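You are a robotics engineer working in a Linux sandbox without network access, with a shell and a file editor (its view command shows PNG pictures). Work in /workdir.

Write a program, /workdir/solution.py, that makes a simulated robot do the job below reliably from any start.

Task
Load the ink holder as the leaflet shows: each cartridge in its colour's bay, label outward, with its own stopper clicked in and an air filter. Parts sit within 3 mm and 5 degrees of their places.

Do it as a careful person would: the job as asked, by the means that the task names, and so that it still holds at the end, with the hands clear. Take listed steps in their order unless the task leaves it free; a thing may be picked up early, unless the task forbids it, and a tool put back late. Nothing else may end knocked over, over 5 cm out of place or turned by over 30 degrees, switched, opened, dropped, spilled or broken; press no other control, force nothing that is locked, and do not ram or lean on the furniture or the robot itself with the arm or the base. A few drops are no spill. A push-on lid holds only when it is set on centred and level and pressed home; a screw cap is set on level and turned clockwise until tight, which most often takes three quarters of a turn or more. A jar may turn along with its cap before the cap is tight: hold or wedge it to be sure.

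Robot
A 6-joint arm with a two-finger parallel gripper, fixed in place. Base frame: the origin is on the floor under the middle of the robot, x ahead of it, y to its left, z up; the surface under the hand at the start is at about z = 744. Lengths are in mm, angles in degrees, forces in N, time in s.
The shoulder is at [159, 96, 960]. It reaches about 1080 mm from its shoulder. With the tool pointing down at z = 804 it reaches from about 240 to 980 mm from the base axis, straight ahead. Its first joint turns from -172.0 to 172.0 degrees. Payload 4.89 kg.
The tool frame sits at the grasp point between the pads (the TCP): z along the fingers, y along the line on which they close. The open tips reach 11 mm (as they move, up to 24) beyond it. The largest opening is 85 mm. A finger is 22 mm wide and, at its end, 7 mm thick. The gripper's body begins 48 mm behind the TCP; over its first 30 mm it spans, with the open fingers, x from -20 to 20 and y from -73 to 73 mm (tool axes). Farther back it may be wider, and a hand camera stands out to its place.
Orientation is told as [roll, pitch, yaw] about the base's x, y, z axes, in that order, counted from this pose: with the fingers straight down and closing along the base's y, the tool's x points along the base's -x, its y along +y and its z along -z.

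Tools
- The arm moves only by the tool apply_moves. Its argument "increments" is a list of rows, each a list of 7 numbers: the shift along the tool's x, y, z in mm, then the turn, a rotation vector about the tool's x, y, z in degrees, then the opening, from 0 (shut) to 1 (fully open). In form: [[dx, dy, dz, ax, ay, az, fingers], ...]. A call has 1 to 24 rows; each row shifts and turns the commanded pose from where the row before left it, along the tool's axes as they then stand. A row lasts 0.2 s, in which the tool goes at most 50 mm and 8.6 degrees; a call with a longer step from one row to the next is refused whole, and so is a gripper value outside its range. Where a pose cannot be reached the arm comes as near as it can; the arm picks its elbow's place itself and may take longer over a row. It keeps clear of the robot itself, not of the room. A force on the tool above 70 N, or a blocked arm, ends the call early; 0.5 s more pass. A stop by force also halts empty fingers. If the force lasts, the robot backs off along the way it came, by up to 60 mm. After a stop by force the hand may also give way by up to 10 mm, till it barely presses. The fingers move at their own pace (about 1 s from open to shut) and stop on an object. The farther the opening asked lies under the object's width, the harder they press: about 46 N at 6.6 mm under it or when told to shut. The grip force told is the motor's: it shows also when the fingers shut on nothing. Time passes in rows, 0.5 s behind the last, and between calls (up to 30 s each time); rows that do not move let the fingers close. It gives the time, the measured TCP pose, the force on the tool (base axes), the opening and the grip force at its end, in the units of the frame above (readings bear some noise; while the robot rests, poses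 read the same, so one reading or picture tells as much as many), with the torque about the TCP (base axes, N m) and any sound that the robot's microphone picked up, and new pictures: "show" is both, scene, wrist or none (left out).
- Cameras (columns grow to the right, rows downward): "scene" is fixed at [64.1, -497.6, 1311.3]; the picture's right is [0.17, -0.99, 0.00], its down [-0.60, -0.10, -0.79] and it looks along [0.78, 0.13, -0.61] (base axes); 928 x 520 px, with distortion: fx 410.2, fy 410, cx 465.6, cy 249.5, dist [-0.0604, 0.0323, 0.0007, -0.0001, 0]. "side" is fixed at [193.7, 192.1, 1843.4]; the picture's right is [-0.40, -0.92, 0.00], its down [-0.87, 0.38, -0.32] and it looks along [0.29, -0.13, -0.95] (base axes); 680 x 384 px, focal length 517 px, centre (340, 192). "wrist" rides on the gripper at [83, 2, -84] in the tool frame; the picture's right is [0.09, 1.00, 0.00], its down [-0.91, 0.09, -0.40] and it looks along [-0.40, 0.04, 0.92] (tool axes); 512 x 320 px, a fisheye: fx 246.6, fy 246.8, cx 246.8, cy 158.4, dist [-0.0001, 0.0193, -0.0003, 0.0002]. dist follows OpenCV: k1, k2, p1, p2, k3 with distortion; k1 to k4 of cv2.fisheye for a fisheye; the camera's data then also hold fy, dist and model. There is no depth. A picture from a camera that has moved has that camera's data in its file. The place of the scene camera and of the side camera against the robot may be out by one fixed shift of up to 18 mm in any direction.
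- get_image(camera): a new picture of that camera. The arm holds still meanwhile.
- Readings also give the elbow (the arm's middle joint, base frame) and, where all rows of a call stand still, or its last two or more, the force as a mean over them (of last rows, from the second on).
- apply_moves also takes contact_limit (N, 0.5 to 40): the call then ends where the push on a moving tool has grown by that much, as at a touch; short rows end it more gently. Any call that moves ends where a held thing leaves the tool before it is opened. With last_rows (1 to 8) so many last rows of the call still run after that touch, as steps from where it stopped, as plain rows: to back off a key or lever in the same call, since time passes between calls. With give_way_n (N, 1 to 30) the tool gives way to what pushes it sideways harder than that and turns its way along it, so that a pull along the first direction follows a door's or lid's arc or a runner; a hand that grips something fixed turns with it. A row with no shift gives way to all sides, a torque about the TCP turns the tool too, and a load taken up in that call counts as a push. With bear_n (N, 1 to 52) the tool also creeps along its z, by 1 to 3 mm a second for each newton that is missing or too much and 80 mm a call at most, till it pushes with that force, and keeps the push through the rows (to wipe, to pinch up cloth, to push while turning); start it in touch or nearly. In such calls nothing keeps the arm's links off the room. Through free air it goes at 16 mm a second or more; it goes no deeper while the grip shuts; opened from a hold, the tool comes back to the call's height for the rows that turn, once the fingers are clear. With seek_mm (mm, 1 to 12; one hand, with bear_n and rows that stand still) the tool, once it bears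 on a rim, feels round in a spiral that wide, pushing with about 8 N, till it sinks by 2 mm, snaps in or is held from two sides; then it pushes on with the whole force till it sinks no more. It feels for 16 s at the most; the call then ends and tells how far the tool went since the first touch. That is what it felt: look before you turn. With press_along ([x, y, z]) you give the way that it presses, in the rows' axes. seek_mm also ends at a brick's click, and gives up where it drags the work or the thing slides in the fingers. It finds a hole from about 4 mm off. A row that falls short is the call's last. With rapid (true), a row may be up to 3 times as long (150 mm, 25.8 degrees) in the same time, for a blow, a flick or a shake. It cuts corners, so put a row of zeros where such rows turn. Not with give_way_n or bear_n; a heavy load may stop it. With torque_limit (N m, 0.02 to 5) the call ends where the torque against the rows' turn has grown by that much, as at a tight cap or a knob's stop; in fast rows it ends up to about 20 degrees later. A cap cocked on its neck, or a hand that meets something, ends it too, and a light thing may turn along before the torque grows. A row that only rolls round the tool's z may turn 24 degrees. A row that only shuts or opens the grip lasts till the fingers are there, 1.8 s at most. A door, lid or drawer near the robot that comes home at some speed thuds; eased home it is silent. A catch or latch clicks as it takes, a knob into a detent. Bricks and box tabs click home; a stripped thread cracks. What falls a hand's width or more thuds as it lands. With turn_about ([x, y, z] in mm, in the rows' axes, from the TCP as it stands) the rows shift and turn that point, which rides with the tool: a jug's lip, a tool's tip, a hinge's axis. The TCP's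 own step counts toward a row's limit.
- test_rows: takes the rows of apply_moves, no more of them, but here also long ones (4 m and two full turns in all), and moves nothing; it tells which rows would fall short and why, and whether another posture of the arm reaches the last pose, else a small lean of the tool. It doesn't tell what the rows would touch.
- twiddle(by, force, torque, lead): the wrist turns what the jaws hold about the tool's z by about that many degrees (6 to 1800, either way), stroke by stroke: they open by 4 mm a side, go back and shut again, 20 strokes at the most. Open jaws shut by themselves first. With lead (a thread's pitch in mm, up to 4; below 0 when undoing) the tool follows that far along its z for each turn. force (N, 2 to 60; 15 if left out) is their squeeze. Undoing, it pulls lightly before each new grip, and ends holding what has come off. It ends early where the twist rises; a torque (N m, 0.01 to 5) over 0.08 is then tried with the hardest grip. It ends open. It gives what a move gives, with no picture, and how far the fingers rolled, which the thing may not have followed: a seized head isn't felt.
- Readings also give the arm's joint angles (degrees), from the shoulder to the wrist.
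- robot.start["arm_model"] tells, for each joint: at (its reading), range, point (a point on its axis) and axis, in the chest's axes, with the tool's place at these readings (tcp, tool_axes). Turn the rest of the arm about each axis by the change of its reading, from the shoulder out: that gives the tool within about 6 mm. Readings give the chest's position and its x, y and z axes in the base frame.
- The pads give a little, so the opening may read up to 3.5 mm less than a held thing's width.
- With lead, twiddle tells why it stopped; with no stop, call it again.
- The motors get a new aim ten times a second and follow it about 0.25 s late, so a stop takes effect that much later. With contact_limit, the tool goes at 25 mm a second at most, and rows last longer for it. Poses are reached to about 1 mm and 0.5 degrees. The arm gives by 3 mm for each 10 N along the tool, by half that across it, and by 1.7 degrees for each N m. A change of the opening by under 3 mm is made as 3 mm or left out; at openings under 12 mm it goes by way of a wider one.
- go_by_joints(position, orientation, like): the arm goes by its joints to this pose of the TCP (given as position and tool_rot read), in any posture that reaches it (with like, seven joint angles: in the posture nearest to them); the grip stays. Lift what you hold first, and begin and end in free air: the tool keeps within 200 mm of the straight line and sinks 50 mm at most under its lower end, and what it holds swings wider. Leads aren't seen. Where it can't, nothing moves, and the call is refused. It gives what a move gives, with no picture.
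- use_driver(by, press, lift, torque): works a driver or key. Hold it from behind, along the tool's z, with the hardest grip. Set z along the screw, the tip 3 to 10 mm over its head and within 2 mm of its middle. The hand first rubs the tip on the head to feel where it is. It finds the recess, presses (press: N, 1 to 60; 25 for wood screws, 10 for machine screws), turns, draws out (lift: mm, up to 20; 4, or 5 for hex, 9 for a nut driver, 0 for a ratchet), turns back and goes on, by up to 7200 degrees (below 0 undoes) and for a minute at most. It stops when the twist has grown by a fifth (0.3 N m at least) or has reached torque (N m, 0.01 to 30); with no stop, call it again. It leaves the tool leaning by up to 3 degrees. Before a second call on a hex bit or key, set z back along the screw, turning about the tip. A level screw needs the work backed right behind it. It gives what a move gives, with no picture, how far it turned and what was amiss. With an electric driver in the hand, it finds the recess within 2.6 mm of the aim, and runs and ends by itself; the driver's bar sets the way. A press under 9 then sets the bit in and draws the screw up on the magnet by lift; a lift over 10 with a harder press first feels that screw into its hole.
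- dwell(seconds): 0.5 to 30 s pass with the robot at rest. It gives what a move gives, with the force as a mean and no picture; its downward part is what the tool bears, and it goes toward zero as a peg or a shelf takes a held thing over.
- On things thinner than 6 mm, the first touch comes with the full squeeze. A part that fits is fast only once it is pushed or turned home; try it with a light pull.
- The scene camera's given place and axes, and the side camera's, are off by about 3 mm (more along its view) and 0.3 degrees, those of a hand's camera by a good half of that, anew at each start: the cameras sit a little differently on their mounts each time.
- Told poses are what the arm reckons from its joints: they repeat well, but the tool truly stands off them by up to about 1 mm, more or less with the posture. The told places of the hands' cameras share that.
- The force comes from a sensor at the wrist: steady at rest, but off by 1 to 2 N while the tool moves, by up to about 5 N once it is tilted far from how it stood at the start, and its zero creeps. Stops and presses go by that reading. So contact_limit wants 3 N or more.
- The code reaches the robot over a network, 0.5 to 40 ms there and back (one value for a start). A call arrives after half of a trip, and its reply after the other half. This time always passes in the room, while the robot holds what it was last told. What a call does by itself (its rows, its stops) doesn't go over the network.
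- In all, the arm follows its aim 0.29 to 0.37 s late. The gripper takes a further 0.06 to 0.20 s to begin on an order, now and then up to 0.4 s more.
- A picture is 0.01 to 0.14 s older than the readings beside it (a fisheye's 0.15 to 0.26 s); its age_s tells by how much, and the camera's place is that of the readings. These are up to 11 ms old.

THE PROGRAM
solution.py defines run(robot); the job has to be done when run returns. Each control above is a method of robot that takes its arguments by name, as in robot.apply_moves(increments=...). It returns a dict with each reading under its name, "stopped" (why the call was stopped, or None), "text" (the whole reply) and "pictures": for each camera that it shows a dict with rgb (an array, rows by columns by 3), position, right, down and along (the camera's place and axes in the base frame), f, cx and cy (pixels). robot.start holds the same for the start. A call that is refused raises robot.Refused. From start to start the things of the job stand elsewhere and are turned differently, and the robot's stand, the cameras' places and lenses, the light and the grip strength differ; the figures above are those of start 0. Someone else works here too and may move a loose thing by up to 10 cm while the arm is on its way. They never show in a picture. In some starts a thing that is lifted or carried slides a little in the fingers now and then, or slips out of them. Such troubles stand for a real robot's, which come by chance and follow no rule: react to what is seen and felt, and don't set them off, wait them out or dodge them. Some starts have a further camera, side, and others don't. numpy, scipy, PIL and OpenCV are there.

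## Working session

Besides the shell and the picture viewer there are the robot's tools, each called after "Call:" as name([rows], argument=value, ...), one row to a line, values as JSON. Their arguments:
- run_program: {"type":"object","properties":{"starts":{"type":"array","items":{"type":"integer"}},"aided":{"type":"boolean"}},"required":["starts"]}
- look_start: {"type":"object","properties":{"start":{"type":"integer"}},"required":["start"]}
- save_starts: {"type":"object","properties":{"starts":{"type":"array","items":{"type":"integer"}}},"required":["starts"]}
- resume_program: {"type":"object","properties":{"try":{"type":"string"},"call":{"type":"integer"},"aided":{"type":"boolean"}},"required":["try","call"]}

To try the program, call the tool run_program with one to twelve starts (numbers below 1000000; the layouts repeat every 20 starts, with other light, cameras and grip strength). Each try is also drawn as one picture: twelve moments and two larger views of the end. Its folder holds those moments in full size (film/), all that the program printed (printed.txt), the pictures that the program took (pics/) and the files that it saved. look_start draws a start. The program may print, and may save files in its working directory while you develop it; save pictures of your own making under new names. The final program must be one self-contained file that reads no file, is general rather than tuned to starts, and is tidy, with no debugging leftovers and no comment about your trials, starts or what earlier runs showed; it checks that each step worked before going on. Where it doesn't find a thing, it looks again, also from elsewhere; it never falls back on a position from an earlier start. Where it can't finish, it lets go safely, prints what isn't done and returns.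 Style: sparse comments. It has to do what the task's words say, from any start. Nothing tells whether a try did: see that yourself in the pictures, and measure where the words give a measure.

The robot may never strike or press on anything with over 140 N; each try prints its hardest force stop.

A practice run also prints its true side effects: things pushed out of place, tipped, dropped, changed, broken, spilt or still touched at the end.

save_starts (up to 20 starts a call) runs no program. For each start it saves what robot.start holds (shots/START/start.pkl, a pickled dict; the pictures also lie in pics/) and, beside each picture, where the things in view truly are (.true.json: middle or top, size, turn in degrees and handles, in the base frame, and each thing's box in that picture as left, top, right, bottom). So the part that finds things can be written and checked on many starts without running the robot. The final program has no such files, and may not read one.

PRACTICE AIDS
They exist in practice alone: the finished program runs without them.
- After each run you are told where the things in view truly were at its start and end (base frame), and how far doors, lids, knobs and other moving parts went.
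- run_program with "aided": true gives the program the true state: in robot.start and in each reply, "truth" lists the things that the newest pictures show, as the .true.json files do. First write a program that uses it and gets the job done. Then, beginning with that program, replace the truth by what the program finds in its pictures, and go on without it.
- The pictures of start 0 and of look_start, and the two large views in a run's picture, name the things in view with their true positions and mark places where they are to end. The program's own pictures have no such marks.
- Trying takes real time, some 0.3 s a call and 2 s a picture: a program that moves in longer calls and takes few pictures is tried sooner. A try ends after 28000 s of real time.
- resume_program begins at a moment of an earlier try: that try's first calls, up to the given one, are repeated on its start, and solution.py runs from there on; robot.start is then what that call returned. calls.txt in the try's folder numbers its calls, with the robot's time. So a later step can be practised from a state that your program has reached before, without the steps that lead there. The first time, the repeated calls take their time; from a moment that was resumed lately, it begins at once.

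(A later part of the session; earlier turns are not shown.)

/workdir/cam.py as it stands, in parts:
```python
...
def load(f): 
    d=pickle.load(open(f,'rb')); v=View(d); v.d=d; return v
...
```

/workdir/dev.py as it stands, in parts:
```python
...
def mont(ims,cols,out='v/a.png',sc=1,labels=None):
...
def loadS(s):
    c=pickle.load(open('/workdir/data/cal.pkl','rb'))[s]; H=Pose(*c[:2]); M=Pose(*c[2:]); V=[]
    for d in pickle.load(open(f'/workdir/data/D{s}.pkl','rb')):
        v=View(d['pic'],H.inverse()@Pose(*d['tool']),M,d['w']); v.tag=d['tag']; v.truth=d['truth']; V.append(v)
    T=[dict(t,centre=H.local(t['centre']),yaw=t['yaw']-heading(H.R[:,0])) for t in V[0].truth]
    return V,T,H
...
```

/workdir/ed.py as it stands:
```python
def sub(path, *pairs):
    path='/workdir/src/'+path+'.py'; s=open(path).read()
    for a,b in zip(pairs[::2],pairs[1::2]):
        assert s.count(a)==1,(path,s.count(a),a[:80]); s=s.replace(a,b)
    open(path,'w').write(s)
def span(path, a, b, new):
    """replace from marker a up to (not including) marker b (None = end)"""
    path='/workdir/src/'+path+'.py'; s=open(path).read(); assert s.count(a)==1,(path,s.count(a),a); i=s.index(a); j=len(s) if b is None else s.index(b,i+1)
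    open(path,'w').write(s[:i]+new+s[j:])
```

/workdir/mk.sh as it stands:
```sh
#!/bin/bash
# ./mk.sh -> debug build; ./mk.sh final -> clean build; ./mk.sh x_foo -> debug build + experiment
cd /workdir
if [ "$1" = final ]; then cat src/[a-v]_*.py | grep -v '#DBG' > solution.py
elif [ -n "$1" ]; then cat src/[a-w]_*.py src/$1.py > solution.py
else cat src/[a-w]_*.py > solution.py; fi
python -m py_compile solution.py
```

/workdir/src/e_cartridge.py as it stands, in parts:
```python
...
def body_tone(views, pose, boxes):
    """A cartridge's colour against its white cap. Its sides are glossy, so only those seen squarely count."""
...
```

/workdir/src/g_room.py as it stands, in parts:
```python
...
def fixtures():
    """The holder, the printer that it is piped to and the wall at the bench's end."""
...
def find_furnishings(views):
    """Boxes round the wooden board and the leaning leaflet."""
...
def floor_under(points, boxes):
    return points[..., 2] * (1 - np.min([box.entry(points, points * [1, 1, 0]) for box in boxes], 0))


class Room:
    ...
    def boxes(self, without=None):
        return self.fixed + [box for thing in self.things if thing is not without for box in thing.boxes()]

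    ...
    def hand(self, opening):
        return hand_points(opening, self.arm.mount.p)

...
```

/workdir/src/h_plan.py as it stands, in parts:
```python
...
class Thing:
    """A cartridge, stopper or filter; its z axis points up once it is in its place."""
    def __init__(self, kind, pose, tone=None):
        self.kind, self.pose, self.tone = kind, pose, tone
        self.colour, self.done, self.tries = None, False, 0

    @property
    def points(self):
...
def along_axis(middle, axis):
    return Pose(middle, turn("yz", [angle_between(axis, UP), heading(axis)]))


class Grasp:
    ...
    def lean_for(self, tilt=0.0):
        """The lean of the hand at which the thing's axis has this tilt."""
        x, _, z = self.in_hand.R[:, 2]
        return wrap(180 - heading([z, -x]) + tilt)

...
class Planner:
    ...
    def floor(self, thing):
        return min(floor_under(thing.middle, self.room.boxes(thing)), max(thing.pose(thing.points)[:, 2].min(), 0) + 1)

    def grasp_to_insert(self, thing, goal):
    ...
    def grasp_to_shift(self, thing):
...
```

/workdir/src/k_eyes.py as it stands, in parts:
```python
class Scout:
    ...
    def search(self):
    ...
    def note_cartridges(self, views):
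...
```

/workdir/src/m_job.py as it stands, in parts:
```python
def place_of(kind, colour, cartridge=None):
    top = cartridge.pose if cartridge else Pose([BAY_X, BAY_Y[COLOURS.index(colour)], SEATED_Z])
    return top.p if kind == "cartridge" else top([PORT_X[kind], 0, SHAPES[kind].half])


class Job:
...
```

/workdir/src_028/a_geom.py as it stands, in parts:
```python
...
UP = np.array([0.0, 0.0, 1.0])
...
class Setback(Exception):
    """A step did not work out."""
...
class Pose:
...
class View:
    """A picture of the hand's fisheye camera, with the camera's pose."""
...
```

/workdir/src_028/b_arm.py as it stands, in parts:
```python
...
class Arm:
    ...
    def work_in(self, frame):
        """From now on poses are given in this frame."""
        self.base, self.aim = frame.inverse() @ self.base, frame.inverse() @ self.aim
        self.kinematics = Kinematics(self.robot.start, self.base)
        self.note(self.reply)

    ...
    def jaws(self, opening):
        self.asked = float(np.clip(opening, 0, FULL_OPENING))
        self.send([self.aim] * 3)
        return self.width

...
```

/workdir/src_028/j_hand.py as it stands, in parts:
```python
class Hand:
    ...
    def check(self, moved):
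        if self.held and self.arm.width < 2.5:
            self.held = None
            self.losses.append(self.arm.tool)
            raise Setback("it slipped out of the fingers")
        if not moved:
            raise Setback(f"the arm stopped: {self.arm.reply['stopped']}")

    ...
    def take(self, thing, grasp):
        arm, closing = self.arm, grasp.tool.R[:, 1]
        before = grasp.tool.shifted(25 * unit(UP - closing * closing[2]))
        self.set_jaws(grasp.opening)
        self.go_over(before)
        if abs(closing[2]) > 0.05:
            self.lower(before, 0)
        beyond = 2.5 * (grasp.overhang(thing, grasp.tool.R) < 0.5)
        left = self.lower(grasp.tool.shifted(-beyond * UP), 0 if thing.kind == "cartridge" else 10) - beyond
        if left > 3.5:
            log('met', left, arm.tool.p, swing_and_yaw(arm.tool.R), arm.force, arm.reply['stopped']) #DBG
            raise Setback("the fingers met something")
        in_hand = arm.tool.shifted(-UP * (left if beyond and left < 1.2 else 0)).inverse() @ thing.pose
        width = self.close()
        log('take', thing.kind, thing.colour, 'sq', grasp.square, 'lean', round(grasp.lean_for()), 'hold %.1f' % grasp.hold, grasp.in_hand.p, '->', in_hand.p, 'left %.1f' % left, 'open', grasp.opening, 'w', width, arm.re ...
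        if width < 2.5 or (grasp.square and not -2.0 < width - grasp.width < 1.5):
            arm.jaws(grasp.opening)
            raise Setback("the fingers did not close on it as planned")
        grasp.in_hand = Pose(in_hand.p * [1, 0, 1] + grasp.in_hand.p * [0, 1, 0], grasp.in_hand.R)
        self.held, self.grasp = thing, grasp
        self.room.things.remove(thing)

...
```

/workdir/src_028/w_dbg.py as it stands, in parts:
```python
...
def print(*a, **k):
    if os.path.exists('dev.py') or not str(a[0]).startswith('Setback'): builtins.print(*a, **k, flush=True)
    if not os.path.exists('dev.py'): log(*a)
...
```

View /workdir/v/a.png

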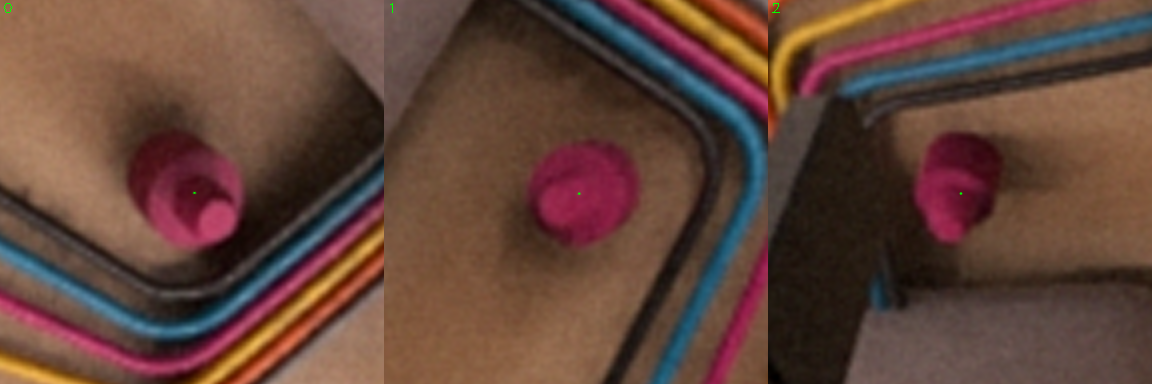

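```bash
cd /workdir && export OMP_NUM_THREADS=1 && python - <<'EOF'
from ed import *
sub('h_plan','''        self.colour, self.done, self.tries = None, False, 0
''','''        self.colour, self.done, self.tries = None, False, 0
        self.sill = 0.0  # The height of what the fingertips have met beside it, such as ink tubes.
''','''        return min(floor_under(thing.middle, self.room.boxes(thing)), max(thing.pose(thing.points)[:, 2].min(), 0) + 1)
''','''        underside = max(thing.pose(thing.points)[:, 2].min(), 0)
        return max(min(floor_under(thing.middle, self.room.boxes(thing)), underside + 1), thing.sill)
''')
sub('j_hand','''            raise Setback("the fingers met something")
''','''            tips = arm.tool(self.room.hand(grasp.opening))[:, 2].min()
            thing.sill = tips + 1 if tips < 6 else thing.sill
            raise Setback("the fingers met something")
''')
EOF
cat > /tmp/c.py <<'EOF'
import sys; sys.path.insert(0,'/workdir')
from dev import *
import dev
dev.log=lambda *a,**k:None
class FakeRobot: pass
def mk(s):
    r=FakeRobot(); r.start=pickle.load(open(f'shots/{s}/start.pkl','rb')); job=Job(r); arm=job.arm
    V,T,H=loadS(s); arm.work_in(H); S=[v for v in V if v.tag=='survey']; arm.mount=Pose(*pickle.load(open('data/cal.pkl','rb'))[s][2:])
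    return job,S
if sys.argv[1]=='a':
  job,S=mk(11); P=job.planner
  for kind,p,ax in (('stopper',[161,-81,6],-UP),('stopper',[161,-81,7.5],[1,0,0]),('stopper',[161,-81,7.5],[0,1,0]),('filter',[100,-81,9.5],[0,1,0])):
    for sill in (0,5,7):
        t=Thing(kind,along_axis(p,np.array(ax,float))); t.sill=sill; job.room.things=[t]
        g=P.grasp_to_insert(t,place_of(kind,'magenta')); ins=bool(g); g=g or P.grasp_to_shift(t)
        print(kind,ax,sill,ins,g and (g.square,round(g.lean_for()),round(g.hold,1),g.tool(job.room.hand(g.opening))[:,2].min().round(1)))
else:
  for s in range(20):
    job,S=mk(s); sc=job.scout; sv=sc.side_views; sc.side_views=lambda t:[]
    job.room.fixed=fixtures()+find_furnishings(S); sc.note_cartridges(S); out=[]; t0=time.time()
    pic=dict(rgb=S[0].rgb,f=S[0].focal[0],fy=S[0].focal[1],cx=S[0].centre[0],cy=S[0].centre[1],dist=S[0].dist)
    job.hand.look_from=lambda tool:View(pic,tool,job.arm.mount,85)
    for t in job.room.things:
        V=sv(t); out.append('%d/%d'%(sum(body_tone([v],t.pose,job.room.boxes(t)) is not None for v in V),len(V)))
    print(s,*out,'%.0fs'%(time.time()-t0),end=' | ')
EOF
(python /tmp/c.py a > /tmp/o1.txt 2>&1 & python /tmp/c.py b > /tmp/o2.txt 2>&1; wait); cat /tmp/o1.txt /tmp/o2.txt
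```

```text
stopper [-0. -0. -1.] 0 False (True, -160, np.float64(2.2), np.float64(0.8))
stopper [-0. -0. -1.] 5 False (False, -162, 4, np.float64(5.8))
stopper [-0. -0. -1.] 7 False (False, -162, np.float64(3.8), np.float64(7.8))
stopper [1, 0, 0] 0 False (True, 108, np.float64(3.9), np.float64(0.8))
stopper [1, 0, 0] 5 False (False, 108, np.float64(3.3), np.float64(5.8))
stopper [1, 0, 0] 7 False (False, 108, np.float64(1.6), np.float64(7.8))
stopper [0, 1, 0] 0 False (False, 63, 4, np.float64(1.1))
stopper [0, 1, 0] 5 False (False, 63, np.float64(3.3), np.float64(6.1))
stopper [0, 1, 0] 7 False (False, 63, np.float64(1.8), np.float64(7.7))
filter [0, 1, 0] 0 False (False, 45, 4, np.float64(1.9))
filter [0, 1, 0] 5 False (False, 45, 4, np.float64(6.9))
filter [0, 1, 0] 7 False (False, 45, 4, np.float64(8.9))
0 3/3 3/3 2/3 3/3 3/3 3/3 0s | 1 3/3 3/3 3/3 2/2 2/2 2/2 0s | 2 3/3 3/3 3/3 3/3 3/3 2/2 0s | 3 3/3 2/2 2/2 3/3 3/3 3/3 0s | 4 2/2 2/3 2/3 2/2 3/3 3/3 0s | 5 3/3 3/3 3/3 2/3 3/3 2/2 0s | 6 2/2 3/3 2/3 3/3 2/2 2/2 0s | 7 2/2 2/2 3/3 3/3 3/3 2/2 0s | 8 3/3 3/3 3/3 3/3 3/3 2/2 0s | 9 3/3 3/3 3/3 2/2 2/3 3/3 0s | 10 3/3 3/3 3/3 2/3 2/3 3/3 0s | 11 1/1 2/2 2/2 3/3 3/3 3/3 0s | 12 3/3 3/3 1/2 3/3 2/2 2/2 0s | 13 3/3 3/3 3/3 3/3 2/2 2/2 0s | 14 1/2 2/3 2/2 3/3 3/3 3/3 0s | 15 3/3 3/3 3/3 3/3 2/2 2/2 0s | 16 3/3 3/3 3/3 2/2 2/3 3/3 0s | 17 3/3 3/3 3/3 3/3 3/3 2/2 0s | 18 2/2 3/3 2/2 3/3 2/3 3/3 0s | 19 3/3 3/3 2/2 3/3 3/3 3/3 0s | 
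```

```bash
cd /workdir && export OMP_NUM_THREADS=1 && python - <<'EOF'
from ed import *
sub('j_hand','''        if self.held and self.arm.width < 2.5:
''','''        reason = self.arm.reply["stopped"]
        if self.held and (self.arm.width if moved else self.arm.jaws(0)) < 2.5:
''','''f"the arm stopped: {self.arm.reply['stopped']}"''','''f"the arm {reason}"''')
EOF
./mk.sh final && python lint.py; ./mk.sh; cat > chk.py <<'EOF'
# end pictures of a run: python chk.py RUN -> v/a.png
exec(open('/workdir/dev.py').read())
import re
ims=[];L=[]
for d in sorted(glob.glob(f'runs/{sys.argv[1]}_start*')):
    f=sorted(glob.glob(d+'/pics/*wrist.png'),key=lambda s:int(re.search(r'(\d+)_wrist',s).group(1)))[-1]
    ims.append(cv2.imread(f)[95:205,125:385,::-1]);L.append(d[-3:])
mont(ims,3,sc=1.7,labels=L)
EOF
```

```text
unused global []
```

Call:
run_program(starts=[400,411,431,420,421,424,425,426,429,432,433,438])

```text
start 400: the program ran to its end; ended at 2057 s after 966 calls; force stops 0; side effects: none; picture: runs/030_start400/film.png
truly, at the start (base frame, mm): black ink cartridge middle [398.0, -54.0, 792.0], turned -179.0 degrees; air filter middle [590.0, -17.0, 772.0], turned -105.0 degrees; cyan ink cartridge middle [553.0, 124.0, 792.0], turned 72.0 degrees; air filter middle [367.0, -329.0, 760.0], turned -72.0 degrees; magenta ink cartridge middle [605.0, 357.0, 792.0], turned 160.0 degrees; air filter middle [345.0, -273.0, 760.0], turned -126.0 degrees; yellow ink cartridge middle [704.0, 160.0, 792.0], turned -150.0 degrees; air filter middle [643.0, -577.0, 760.0], turned 111.0 degrees; orange ink cartridge middle [502.0, 260.0, 792.0], turned -115.0 degrees; air filter middle [432.0, -208.0, 760.0], turned -125.0 degrees; grey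 ink cartridge middle [568.0, 283.0, 792.0], turned -11.0 degrees; air filter middle [727.0, -166.0, 754.0], turned -73.0 degrees; black stopper middle [456.0, -105.0, 752.0], turned 102.0 degrees; cyan stopper middle [418.0, -383.0, 752.0], turned -139.0 degrees; magenta stopper middle [686.0, -232.0, 752.0], turned 10.0 degrees; yellow stopper middle [487.0, -23.0, 752.0], turned -61.0 degrees
truly, at the end (base frame, mm): black ink cartridge middle [575.0, 25.0, 804.0], turned -94.0 degrees; air filter middle [586.0, -23.0, 854.0], turned 4.0 degrees; cyan ink cartridge middle [572.0, -22.0, 804.0], turned -94.0 degrees; air filter middle [580.0, -117.0, 854.0], turned -71.0 degrees; magenta ink cartridge middle [570.0, -68.0, 804.0], turned -93.0 degrees; air filter middle [584.0, -69.0, 854.0], turned -126.0 degrees; yellow ink cartridge middle [566.0, -116.0, 804.0], turned -94.0 degrees; air filter middle [578.0, -164.0, 854.0], turned 112.0 degrees; orange ink cartridge middle [563.0, -163.0, 804.0], turned -94.0 degrees; air filter middle [590.0, 24.0, 854.0], turned -125.0 degrees; grey ink cartridge middle [561.0, -209.0, 804.0], turned -94.0 degrees; air filter middle [575.0, -211.0, 854.0], turned -50.0 degrees; black stopper middle [561.0, 26.0, 853.0], turned 139.0 degrees; cyan stopper middle [557.0, -21.0, 853.0], turned 141.0 degrees; magenta stopper middle [555.0, -67.0, 853.0], turned -133.0 degrees; yellow stopper middle [552.0, -115.0, 853.0], turned -140.0 degrees
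The holder is loaded.

start 411: the program ran to its end; ended at 3538 s after 1512 calls; force stops 0; side effects: none; picture: runs/030_start411/film.png
truly, at the start (base frame, mm): black ink cartridge middle [520.0, -10.0, 778.0], turned 176.0 degrees; air filter middle [629.0, -124.0, 746.0], turned -161.0 degrees; cyan ink cartridge middle [917.0, 319.0, 778.0], turned 6.0 degrees; air filter middle [819.0, -459.0, 746.0], turned -131.0 degrees; magenta ink cartridge middle [726.0, 271.0, 778.0], turned -16.0 degrees; air filter middle [768.0, -239.0, 740.0], turned -9.0 degrees; yellow ink cartridge middle [820.0, 177.0, 778.0], turned -179.0 degrees; air filter middle [580.0, -533.0, 746.0], turned -94.0 degrees; orange ink cartridge middle [823.0, 31.0, 778.0], turned 80.0 degrees; air filter middle [489.0, -219.0, 746.0], turned 121.0 degrees; grey ink cartridge middle [606.0, 194.0, 778.0], turned -93.0 degrees; air filter middle [771.0, -310.0, 746.0], turned -138.0 degrees; black stopper middle [551.0, -469.0, 738.0], turned 3.0 degrees; cyan stopper middle [775.0, -562.0, 738.0], turned -99.0 degrees; magenta stopper middle [863.0, -235.0, 740.0], turned 65.0 degrees; yellow stopper middle [819.0, -144.0, 738.0], turned 88.0 degrees
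truly, at the end (base frame, mm): black ink cartridge middle [733.0, -19.0, 790.0], turned -97.0 degrees; air filter middle [742.0, -68.0, 840.0], turned -162.0 degrees; cyan ink cartridge middle [728.0, -66.0, 790.0], turned -97.0 degrees; air filter middle [736.0, -115.0, 840.0], turned -131.0 degrees; magenta ink cartridge middle [722.0, -113.0, 790.0], turned -97.0 degrees; air filter middle [719.0, -255.0, 840.0], turned -16.0 degrees; yellow ink cartridge middle [716.0, -160.0, 790.0], turned -97.0 degrees; air filter middle [725.0, -208.0, 840.0], turned -93.0 degrees; orange ink cartridge middle [711.0, -206.0, 790.0], turned -97.0 degrees; air filter middle [731.0, -161.0, 840.0], turned 121.0 degrees; grey ink cartridge middle [705.0, -253.0, 790.0], turned -96.0 degrees; air filter middle [747.0, -21.0, 840.0], turned -138.0 degrees; black stopper middle [718.0, -17.0, 839.0], turned 139.0 degrees; cyan stopper middle [714.0, -64.0, 839.0], turned 136.0 degrees; magenta stopper middle [863.0, -235.0, 740.0], turned 65.0 degrees; yellow stopper middle [702.0, -158.0, 839.0], turned -21.0 degrees
Not done: stopper for magenta.

start 431: the program ran to its end; ended at 2082 s after 993 calls; force stops 0; side effects: none; picture: runs/030_start431/film.png
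truly, at the start (base frame, mm): black ink cartridge middle [520.0, -10.0, 778.0], turned 176.0 degrees; air filter middle [629.0, -124.0, 746.0], turned -161.0 degrees; cyan ink cartridge middle [917.0, 319.0, 778.0], turned 6.0 degrees; air filter middle [819.0, -459.0, 746.0], turned -131.0 degrees; magenta ink cartridge middle [726.0, 271.0, 778.0], turned -16.0 degrees; air filter middle [766.0, -249.0, 740.0], turned -10.0 degrees; yellow ink cartridge middle [820.0, 177.0, 778.0], turned -179.0 degrees; air filter middle [580.0, -533.0, 746.0], turned -94.0 degrees; orange ink cartridge middle [823.0, 31.0, 778.0], turned 80.0 degrees; air filter middle [489.0, -219.0, 746.0], turned 121.0 degrees; grey ink cartridge middle [606.0, 194.0, 778.0], turned -93.0 degrees; air filter middle [771.0, -310.0, 746.0], turned -138.0 degrees; black stopper middle [551.0, -469.0, 738.0], turned 3.0 degrees; cyan stopper middle [775.0, -562.0, 738.0], turned -99.0 degrees; magenta stopper middle [862.0, -235.0, 740.0], turned 44.0 degrees; yellow stopper middle [817.0, -137.0, 738.0], turned -49.0 degrees
truly, at the end (base frame, mm): black ink cartridge middle [733.0, -19.0, 790.0], turned -97.0 degrees; air filter middle [741.0, -67.0, 840.0], turned -161.0 degrees; cyan ink cartridge middle [727.0, -65.0, 790.0], turned -97.0 degrees; air filter middle [725.0, -207.0, 840.0], turned -131.0 degrees; magenta ink cartridge middle [722.0, -112.0, 790.0], turned -97.0 degrees; air filter middle [737.0, -114.0, 840.0], turned 109.0 degrees; yellow ink cartridge middle [716.0, -159.0, 790.0], turned -97.0 degrees; air filter middle [720.0, -255.0, 840.0], turned -93.0 degrees; orange ink cartridge middle [710.0, -206.0, 790.0], turned -97.0 degrees; air filter middle [730.0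, -161.0, 840.0], turned 120.0 degrees; grey ink cartridge middle [705.0, -253.0, 790.0], turned -97.0 degrees; air filter middle [747.0, -21.0, 840.0], turned -138.0 degrees; black stopper middle [718.0, -17.0, 839.0], turned 164.0 degrees; cyan stopper middle [713.0, -64.0, 839.0], turned 177.0 degrees; magenta stopper middle [708.0, -111.0, 839.0], turned -82.0 degrees; yellow stopper middle [701.0, -158.0, 839.0], turned 38.0 degrees
The holder is loaded.

start 420: the program ran to its end; ended at 2002 s after 972 calls; force stops 0; side effects: none; picture: runs/030_start420/film.png
truly, at the start (base frame, mm): black ink cartridge middle [398.0, -54.0, 792.0], turned -179.0 degrees; air filter middle [590.0, -17.0, 772.0], turned -105.0 degrees; cyan ink cartridge middle [553.0, 124.0, 792.0], turned 72.0 degrees; air filter middle [367.0, -329.0, 760.0], turned -72.0 degrees; magenta ink cartridge middle [605.0, 357.0, 792.0], turned 160.0 degrees; air filter middle [345.0, -273.0, 760.0], turned -126.0 degrees; yellow ink cartridge middle [704.0, 160.0, 792.0], turned -150.0 degrees; air filter middle [643.0, -577.0, 760.0], turned 111.0 degrees; orange ink cartridge middle [502.0, 260.0, 792.0], turned -115.0 degrees; air filter middle [432.0, -208.0, 760.0], turned -125.0 degrees; grey ink cartridge middle [568.0, 283.0, 792.0], turned -11.0 degrees; air filter middle [730.0, -160.0, 754.0], turned 165.0 degrees; black stopper middle [456.0, -105.0, 752.0], turned 102.0 degrees; cyan stopper middle [418.0, -383.0, 752.0], turned -139.0 degrees; magenta stopper middle [686.0, -232.0, 752.0], turned 10.0 degrees; yellow stopper middle [487.0, -23.0, 752.0], turned -61.0 degrees
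truly, at the end (base frame, mm): black ink cartridge middle [576.0, 25.0, 804.0], turned -94.0 degrees; air filter middle [587.0, -22.0, 854.0], turned 128.0 degrees; cyan ink cartridge middle [573.0, -22.0, 804.0], turned -94.0 degrees; air filter middle [579.0, -163.0, 854.0], turned -71.0 degrees; magenta ink cartridge middle [570.0, -68.0, 804.0], turned -93.0 degrees; air filter middle [581.0, -116.0, 854.0], turned -125.0 degrees; yellow ink cartridge middle [567.0, -115.0, 804.0], turned -93.0 degrees; air filter middle [576.0, -211.0, 854.0], turned 111.0 degrees; orange ink cartridge middle [564.0, -162.0, 804.0], turned -93.0 degrees; air filter middle [590.0, 24.0, 854.0], turned -125.0 degrees; grey ink cartridge middle [561.0, -209.0, 804.0], turned -93.0 degrees; air filter middle [584.0, -69.0, 854.0], turned -158.0 degrees; black stopper middle [561.0, 26.0, 853.0], turned 152.0 degrees; cyan stopper middle [558.0, -21.0, 853.0], turned 141.0 degrees; magenta stopper middle [555.0, -68.0, 853.0], turned 173.0 degrees; yellow stopper middle [552.0, -114.0, 853.0], turned -165.0 degrees
The holder is loaded.

start 421: the program ran to its end; ended at 1822 s after 855 calls; force stops 0; side effects: none; picture: runs/030_start421/film.png
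truly, at the start (base frame, mm): black ink cartridge middle [604.0, 127.0, 788.0], turned -15.0 degrees; air filter middle [620.0, -154.0, 756.0], turned 85.0 degrees; cyan ink cartridge middle [845.0, 437.0, 788.0], turned -178.0 degrees; air filter middle [894.0, 27.0, 756.0], turned -71.0 degrees; magenta ink cartridge middle [746.0, 459.0, 788.0], turned 65.0 degrees; air filter middle [885.0, 237.0, 756.0], turned 40.0 degrees; yellow ink cartridge middle [556.0, 354.0, 788.0], turned 68.0 degrees; air filter middle [542.0, 97.0, 756.0], turned 26.0 degrees; orange ink cartridge middle [592.0, 223.0, 788.0], turned -12.0 degrees; air filter middle [896.0, -166.0, 756.0], turned -4.0 degrees; grey ink cartridge middle [731.0, 572.0, 788.0], turned 34.0 degrees; air filter middle [811.0, 178.0, 756.0], turned -85.0 degrees; black stopper middle [767.0, -186.0, 748.0], turned -129.0 degrees; cyan stopper middle [742.0, 61.0, 760.0], turned 15.0 degrees; magenta stopper middle [661.0, -245.0, 748.0], turned -135.0 degrees; yellow stopper middle [807.0, -14.0, 748.0], turned 67.0 degrees
truly, at the end (base frame, mm): black ink cartridge middle [727.0, 299.0, 800.0], turned -84.0 degrees; air filter middle [761.0, 114.0, 850.0], turned 85.0 degrees; cyan ink cartridge middle [731.0, 253.0, 800.0], turned -84.0 degrees; air filter middle [756.0, 160.0, 850.0], turned -70.0 degrees; magenta ink cartridge middle [736.0, 206.0, 800.0], turned -84.0 degrees; air filter middle [746.0, 254.0, 850.0], turned 40.0 degrees; yellow ink cartridge middle [741.0, 158.0, 800.0], turned -84.0 degrees; air filter middle [751.0, 207.0, 850.0], turned 27.0 degrees; orange ink cartridge middle [747.0, 112.0, 800.0], turned -84.0 degrees; air filter middle [766.0, 66.0, 850.0], turned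 -4.0 degrees; grey ink cartridge middle [751.0, 65.0, 800.0], turned -84.0 degrees; air filter middle [741.0, 300.0, 850.0], turned 110.0 degrees; black stopper middle [712.0, 297.0, 850.0], turned -153.0 degrees; cyan stopper middle [717.0, 251.0, 850.0], turned -149.0 degrees; magenta stopper middle [722.0, 204.0, 850.0], turned -139.0 degrees; yellow stopper middle [727.0, 157.0, 850.0], turned 165.0 degrees
The holder is loaded.

start 424: the program ran to its end; ended at 1594 s after 783 calls; force stops 0; side effects: none; picture: runs/030_start424/film.png
truly, at the start (base frame, mm): black ink cartridge middle [698.0, 100.0, 792.0], turned -82.0 degrees; air filter middle [619.0, -90.0, 760.0], turned 5.0 degrees; cyan ink cartridge middle [726.0, 195.0, 792.0], turned -102.0 degrees; air filter middle [756.0, -254.0, 760.0], turned -178.0 degrees; magenta ink cartridge middle [639.0, 309.0, 792.0], turned 99.0 degrees; air filter middle [807.0, -471.0, 760.0], turned 11.0 degrees; yellow ink cartridge middle [773.0, 85.0, 792.0], turned 167.0 degrees; air filter middle [584.0, -184.0, 760.0], turned -76.0 degrees; orange ink cartridge middle [867.0, 210.0, 792.0], turned 177.0 degrees; air filter middle [846.0, -295.0, 760.0], turned -35.0 degrees; grey ink cartridge middle [577.0, -11.0, 792.0], turned 64.0 degrees; air filter middle [835.0, -242.0, 760.0], turned 76.0 degrees; black stopper middle [561.0, -476.0, 752.0], turned 56.0 degrees; cyan stopper middle [546.0, -416.0, 752.0], turned 37.0 degrees; magenta stopper middle [571.0, -256.0, 752.0], turned -38.0 degrees; orange stopper middle [521.0, -366.0, 752.0], turned 36.0 degrees
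truly, at the end (base frame, mm): black ink cartridge middle [702.0, 25.0, 804.0], turned -92.0 degrees; air filter middle [715.0, -22.0, 854.0], turned 5.0 degrees; cyan ink cartridge middle [700.0, -21.0, 804.0], turned -92.0 degrees; air filter middle [716.0, 24.0, 854.0], turned -178.0 degrees; magenta ink cartridge middle [698.0, -68.0, 804.0], turned -92.0 degrees; air filter middle [706.0, -210.0, 854.0], turned 11.0 degrees; yellow ink cartridge middle [696.0, -115.0, 804.0], turned -92.0 degrees; air filter middle [713.0, -69.0, 854.0], turned -76.0 degrees; orange ink cartridge middle [694.0, -163.0, 804.0], turned -92.0 degrees; air filter middle [709.0, -163.0, 854.0], turned -35.0 degrees; grey ink cartridge middle [692.0, -210.0, 804.0], turned -92.0 degrees; air filter middle [710.0, -116.0, 854.0], turned 61.0 degrees; black stopper middle [687.0, 26.0, 854.0], turned 178.0 degrees; cyan stopper middle [686.0, -21.0, 854.0], turned 111.0 degrees; magenta stopper middle [684.0, -68.0, 854.0], turned 178.0 degrees; yellow stopper middle [681.0, -115.0, 854.0], turned 34.0 degrees
The holder is loaded.

start 425: the program ran to its end; ended at 2101 s after 968 calls; force stops 0; side effects: none; picture: runs/030_start425/film.png
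truly, at the start (base frame, mm): black ink cartridge middle [797.0, 171.0, 787.0], turned 127.0 degrees; air filter middle [823.0, -224.0, 755.0], turned 83.0 degrees; cyan ink cartridge middle [510.0, -52.0, 787.0], turned -16.0 degrees; air filter middle [757.0, -147.0, 755.0], turned 110.0 degrees; magenta ink cartridge middle [786.0, 265.0, 787.0], turned -72.0 degrees; air filter middle [714.0, -156.0, 755.0], turned -104.0 degrees; yellow ink cartridge middle [531.0, 171.0, 787.0], turned 105.0 degrees; air filter middle [817.0, -162.0, 755.0], turned -114.0 degrees; orange ink cartridge middle [559.0, 351.0, 787.0], turned 176.0 degrees; air filter middle [517.0, -233.0, 755.0], turned 19.0 degrees; grey ink cartridge middle [816.0, 66.0, 787.0], turned 153.0 degrees; air filter middle [689.0, -426.0, 755.0], turned -82.0 degrees; black stopper middle [648.0, -377.0, 747.0], turned -112.0 degrees; cyan stopper middle [519.0, -350.0, 747.0], turned -56.0 degrees; magenta stopper middle [591.0, -12.0, 747.0], turned -140.0 degrees; orange stopper middle [562.0, -184.0, 747.0], turned -1.0 degrees
truly, at the end (base frame, mm): black ink cartridge middle [662.0, 133.0, 799.0], turned -88.0 degrees; air filter middle [681.0, -7.0, 849.0], turned 83.0 degrees; cyan ink cartridge middle [663.0, 86.0, 799.0], turned -88.0 degrees; air filter middle [678.0, 86.0, 849.0], turned 110.0 degrees; magenta ink cartridge middle [665.0, 40.0, 799.0], turned -88.0 degrees; air filter middle [677.0, 134.0, 849.0], turned 166.0 degrees; yellow ink cartridge middle [667.0, -7.0, 799.0], turned -88.0 degrees; air filter middle [680.0, 40.0, 849.0], turned -115.0 degrees; orange ink cartridge middle [669.0, -55.0, 799.0], turned -88.0 degrees; air filter middle [684.0, -55.0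, 849.0], turned 19.0 degrees; grey ink cartridge middle [670.0, -102.0, 799.0], turned -88.0 degrees; air filter middle [685.0, -102.0, 849.0], turned -82.0 degrees; black stopper middle [647.0, 133.0, 849.0], turned -142.0 degrees; cyan stopper middle [649.0, 86.0, 849.0], turned -178.0 degrees; magenta stopper middle [651.0, 39.0, 849.0], turned 132.0 degrees; yellow stopper middle [652.0, -8.0, 849.0], turned -49.0 degrees
The holder is loaded.

start 426: the program ran to its end; ended at 2089 s after 939 calls; force stops 0; side effects: none; picture: runs/030_start426/film.png
truly, at the start (base frame, mm): black ink cartridge middle [433.0, 446.0, 787.0], turned 77.0 degrees; air filter middle [770.0, -93.0, 755.0], turned 5.0 degrees; cyan ink cartridge middle [679.0, 403.0, 787.0], turned 124.0 degrees; air filter middle [712.0, 71.0, 749.0], turned -66.0 degrees; magenta ink cartridge middle [735.0, 352.0, 787.0], turned -152.0 degrees; air filter middle [705.0, -28.0, 755.0], turned -21.0 degrees; yellow ink cartridge middle [748.0, 242.0, 787.0], turned -11.0 degrees; air filter middle [490.0, -10.0, 755.0], turned -94.0 degrees; orange ink cartridge middle [503.0, 237.0, 787.0], turned -131.0 degrees; air filter middle [798.0, -196.0, 755.0], turned -32.0 degrees; grey ink cartridge middle [584.0, 589.0, 787.0], turned -24.0 degrees; air filter middle [495.0, 80.0, 755.0], turned 52.0 degrees; black stopper middle [511.0, 153.0, 747.0], turned -74.0 degrees; cyan stopper middle [715.0, -232.0, 747.0], turned -41.0 degrees; magenta stopper middle [725.0, -270.0, 747.0], turned -87.0 degrees; yellow stopper middle [559.0, 120.0, 747.0], turned -87.0 degrees
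truly, at the end (base frame, mm): black ink cartridge middle [607.0, 239.0, 799.0], turned -83.0 degrees; air filter middle [621.0, 241.0, 850.0], turned 5.0 degrees; cyan ink cartridge middle [611.0, 193.0, 799.0], turned -84.0 degrees; air filter middle [626.0, 194.0, 850.0], turned -59.0 degrees; magenta ink cartridge middle [618.0, 146.0, 799.0], turned -83.0 degrees; air filter middle [647.0, 7.0, 850.0], turned -36.0 degrees; yellow ink cartridge middle [622.0, 99.0, 799.0], turned -83.0 degrees; air filter middle [637.0, 100.0, 850.0], turned -93.0 degrees; orange ink cartridge middle [628.0, 52.0, 799.0], turned -84.0 degrees; air filter middle [642.0, 53.0, 850.0], turned -33.0 degrees; grey ink cartridge middle [633.0, 5.0, 799.0], turned -83.0 degrees; air filter middle [632.0, 147.0, 850.0], turned 52.0 degrees; black stopper middle [592.0, 237.0, 849.0], turned -146.0 degrees; cyan stopper middle [597.0, 191.0, 849.0], turned -171.0 degrees; magenta stopper middle [603.0, 144.0, 849.0], turned 154.0 degrees; yellow stopper middle [608.0, 97.0, 849.0], turned 168.0 degrees
The holder is loaded.

start 429: the program ran to its end; ended at 2170 s after 984 calls; force stops 0; side effects: none; picture: runs/030_start429/film.png
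truly, at the start (base frame, mm): black ink cartridge middle [716.0, 265.0, 779.0], turned -66.0 degrees; air filter middle [814.0, -13.0, 741.0], turned -56.0 degrees; cyan ink cartridge middle [733.0, 357.0, 779.0], turned -92.0 degrees; air filter middle [917.0, -226.0, 747.0], turned 97.0 degrees; magenta ink cartridge middle [843.0, 335.0, 779.0], turned 71.0 degrees; air filter middle [913.0, -315.0, 747.0], turned 172.0 degrees; yellow ink cartridge middle [643.0, 257.0, 779.0], turned 13.0 degrees; air filter middle [811.0, 8.0, 743.0], turned -5.0 degrees; orange ink cartridge middle [829.0, 208.0, 779.0], turned 74.0 degrees; air filter middle [819.0, -400.0, 747.0], turned 15.0 degrees; grey ink cartridge middle [602.0, -23.0, 779.0], turned 44.0 degrees; air filter middle [911.0, -176.0, 747.0], turned 120.0 degrees; black stopper middle [654.0, -377.0, 739.0], turned -18.0 degrees; cyan stopper middle [856.0, -171.0, 739.0], turned 122.0 degrees; magenta stopper middle [907.0, -157.0, 739.0], turned 158.0 degrees; yellow stopper middle [909.0, 1.0, 739.0], turned 74.0 degrees
truly, at the end (base frame, mm): black ink cartridge middle [738.0, 132.0, 791.0], turned -85.0 degrees; air filter middle [752.0, 133.0, 841.0], turned 69.0 degrees; cyan ink cartridge middle [741.0, 85.0, 791.0], turned -85.0 degrees; air filter middle [760.0, 39.0, 841.0], turned 97.0 degrees; magenta ink cartridge middle [746.0, 38.0, 791.0], turned -85.0 degrees; air filter middle [765.0, -8.0, 841.0], turned 172.0 degrees; yellow ink cartridge middle [750.0, -9.0, 791.0], turned -85.0 degrees; air filter middle [773.0, -102.0, 841.0], turned -149.0 degrees; orange ink cartridge middle [753.0, -56.0, 791.0], turned -85.0 degrees; air filter middle [768.0, -55.0, 841.0], turned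 15.0 degrees; grey ink cartridge middle [758.0, -103.0, 791.0], turned -85.0 degrees; air filter middle [755.0, 86.0, 841.0], turned 130.0 degrees; black stopper middle [723.0, 130.0, 841.0], turned -174.0 degrees; cyan stopper middle [727.0, 83.0, 841.0], turned 142.0 degrees; magenta stopper middle [732.0, 37.0, 841.0], turned -56.0 degrees; yellow stopper middle [736.0, -10.0, 841.0], turned -155.0 degrees
The holder is loaded.

start 432: the program ran to its end; ended at 1759 s after 844 calls; force stops 0; side effects: none; picture: runs/030_start432/film.png
truly, at the start (base frame, mm): black ink cartridge middle [852.0, 470.0, 797.0], turned 45.0 degrees; air filter middle [857.0, 94.0, 762.0], turned 35.0 degrees; cyan ink cartridge middle [735.0, 288.0, 797.0], turned -5.0 degrees; air filter middle [798.0, 41.0, 765.0], turned -132.0 degrees; magenta ink cartridge middle [627.0, 292.0, 797.0], turned 176.0 degrees; air filter middle [871.0, -131.0, 765.0], turned -140.0 degrees; yellow ink cartridge middle [655.0, 398.0, 797.0], turned 155.0 degrees; air filter middle [611.0, -33.0, 765.0], turned -178.0 degrees; orange ink cartridge middle [825.0, 406.0, 797.0], turned -106.0 degrees; air filter middle [573.0, 39.0, 765.0], turned 149.0 degrees; grey ink cartridge middle [896.0, 225.0, 797.0], turned -144.0 degrees; air filter middle [570.0, -139.0, 765.0], turned 146.0 degrees; black stopper middle [814.0, -332.0, 757.0], turned -161.0 degrees; cyan stopper middle [786.0, -139.0, 757.0], turned 101.0 degrees; magenta stopper middle [738.0, -20.0, 769.0], turned 173.0 degrees; yellow stopper middle [839.0, 18.0, 758.0], turned 122.0 degrees
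truly, at the end (base frame, mm): black ink cartridge middle [742.0, 167.0, 809.0], turned -91.0 degrees; air filter middle [755.0, 118.0, 859.0], turned -83.0 degrees; cyan ink cartridge middle [740.0, 119.0, 809.0], turned -91.0 degrees; air filter middle [757.0, 166.0, 859.0], turned -132.0 degrees; magenta ink cartridge middle [739.0, 72.0, 809.0], turned -91.0 degrees; air filter middle [753.0, -23.0, 859.0], turned -140.0 degrees; yellow ink cartridge middle [739.0, 25.0, 809.0], turned -91.0 degrees; air filter middle [754.0, 25.0, 859.0], turned -177.0 degrees; orange ink cartridge middle [739.0, -22.0, 809.0], turned -91.0 degrees; air filter middle [754.0, 72.0, 859.0], turned 149.0 degrees; grey ink cartridge middle [738.0, -69.0, 809.0], turned -91.0 degrees; air filter middle [752.0, -70.0, 859.0], turned 146.0 degrees; black stopper middle [727.0, 167.0, 858.0], turned -147.0 degrees; cyan stopper middle [726.0, 119.0, 858.0], turned -131.0 degrees; magenta stopper middle [725.0, 73.0, 858.0], turned 149.0 degrees; yellow stopper middle [725.0, 25.0, 858.0], turned 58.0 degrees
The holder is loaded.

start 433: the program ran to its end; ended at 1944 s after 921 calls; force stops 0; side effects: none; picture: runs/030_start433/film.png
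truly, at the start (base frame, mm): black ink cartridge middle [690.0, 394.0, 780.0], turned -31.0 degrees; air filter middle [689.0, 10.0, 748.0], turned 63.0 degrees; cyan ink cartridge middle [529.0, 279.0, 780.0], turned -11.0 degrees; air filter middle [766.0, 20.0, 760.0], turned -160.0 degrees; magenta ink cartridge middle [626.0, 286.0, 780.0], turned -88.0 degrees; air filter middle [606.0, -217.0, 748.0], turned 102.0 degrees; yellow ink cartridge middle [566.0, 158.0, 780.0], turned 38.0 degrees; air filter middle [607.0, -125.0, 748.0], turned 4.0 degrees; orange ink cartridge middle [803.0, 441.0, 780.0], turned -175.0 degrees; air filter middle [655.0, -207.0, 748.0], turned -179.0 degrees; grey ink cartridge middle [818.0, 280.0, 780.0], turned 19.0 degrees; air filter middle [655.0, 48.0, 748.0], turned -1.0 degrees; black stopper middle [904.0, -88.0, 740.0], turned 81.0 degrees; cyan stopper middle [673.0, 100.0, 740.0], turned 144.0 degrees; magenta stopper middle [596.0, 24.0, 740.0], turned 123.0 degrees; yellow stopper middle [680.0, -69.0, 740.0], turned -113.0 degrees
truly, at the end (base frame, mm): black ink cartridge middle [744.0, 201.0, 792.0], turned -86.0 degrees; air filter middle [775.0, -32.0, 842.0], turned 66.0 degrees; cyan ink cartridge middle [747.0, 155.0, 792.0], turned -86.0 degrees; air filter middle [762.0, 156.0, 842.0], turned 47.0 degrees; magenta ink cartridge middle [751.0, 108.0, 792.0], turned -86.0 degrees; air filter middle [771.0, 15.0, 842.0], turned 102.0 degrees; yellow ink cartridge middle [754.0, 61.0, 792.0], turned -86.0 degrees; air filter middle [765.0, 109.0, 842.0], turned 4.0 degrees; orange ink cartridge middle [757.0, 14.0, 792.0], turned -86.0 degrees; air filter middle [768.0, 61.0, 842.0], turned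 -180.0 degrees; grey ink cartridge middle [760.0, -33.0, 792.0], turned -86.0 degrees; air filter middle [759.0, 203.0, 842.0], turned 0.0 degrees; black stopper middle [730.0, 200.0, 841.0], turned -156.0 degrees; cyan stopper middle [733.0, 154.0, 841.0], turned 171.0 degrees; magenta stopper middle [736.0, 107.0, 841.0], turned 149.0 degrees; yellow stopper middle [739.0, 60.0, 841.0], turned 149.0 degrees
The holder is loaded.

start 438: the program ran to its end; ended at 1623 s after 795 calls; force stops 0; side effects: none; picture: runs/030_start438/film.png
truly, at the start (base frame, mm): black ink cartridge middle [643.0, 243.0, 797.0], turned -139.0 degrees; air filter middle [820.0, -51.0, 765.0], turned -136.0 degrees; cyan ink cartridge middle [826.0, 132.0, 797.0], turned -172.0 degrees; air filter middle [807.0, -265.0, 765.0], turned -134.0 degrees; magenta ink cartridge middle [566.0, 73.0, 797.0], turned -90.0 degrees; air filter middle [570.0, -270.0, 765.0], turned -162.0 degrees; yellow ink cartridge middle [664.0, 77.0, 797.0], turned -91.0 degrees; air filter middle [575.0, -22.0, 765.0], turned 17.0 degrees; orange ink cartridge middle [773.0, 253.0, 797.0], turned -156.0 degrees; air filter middle [878.0, -267.0, 765.0], turned 103.0 degrees; grey ink cartridge middle [631.0, 396.0, 797.0], turned -59.0 degrees; air filter middle [626.0, -261.0, 765.0], turned 149.0 degrees; black stopper middle [614.0, -505.0, 757.0], turned 146.0 degrees; cyan stopper middle [563.0, -385.0, 757.0], turned -56.0 degrees; magenta stopper middle [639.0, -44.0, 757.0], turned -77.0 degrees; yellow stopper middle [612.0, -197.0, 757.0], turned 14.0 degrees
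truly, at the end (base frame, mm): black ink cartridge middle [722.0, 34.0, 809.0], turned -89.0 degrees; air filter middle [737.0, -13.0, 859.0], turned -136.0 degrees; cyan ink cartridge middle [722.0, -14.0, 809.0], turned -89.0 degrees; air filter middle [740.0, -202.0, 859.0], turned 63.0 degrees; magenta ink cartridge middle [723.0, -61.0, 809.0], turned -89.0 degrees; air filter middle [739.0, -154.0, 859.0], turned -161.0 degrees; yellow ink cartridge middle [723.0, -108.0, 809.0], turned -89.0 degrees; air filter middle [737.0, -60.0, 859.0], turned 18.0 degrees; orange ink cartridge middle [724.0, -154.0, 809.0], turned -89.0 degrees; air filter middle [736.0, 33.0, 859.0], turned 104.0 degrees; grey ink cartridge middle [725.0, -202.0, 809.0], turned -89.0 degrees; air filter middle [738.0, -107.0, 859.0], turned 149.0 degrees; black stopper middle [708.0, 33.0, 859.0], turned 145.0 degrees; cyan stopper middle [708.0, -14.0, 859.0], turned -179.0 degrees; magenta stopper middle [708.0, -61.0, 859.0], turned -159.0 degrees; yellow stopper middle [709.0, -108.0, 859.0], turned 167.0 degrees
The holder is loaded.
```

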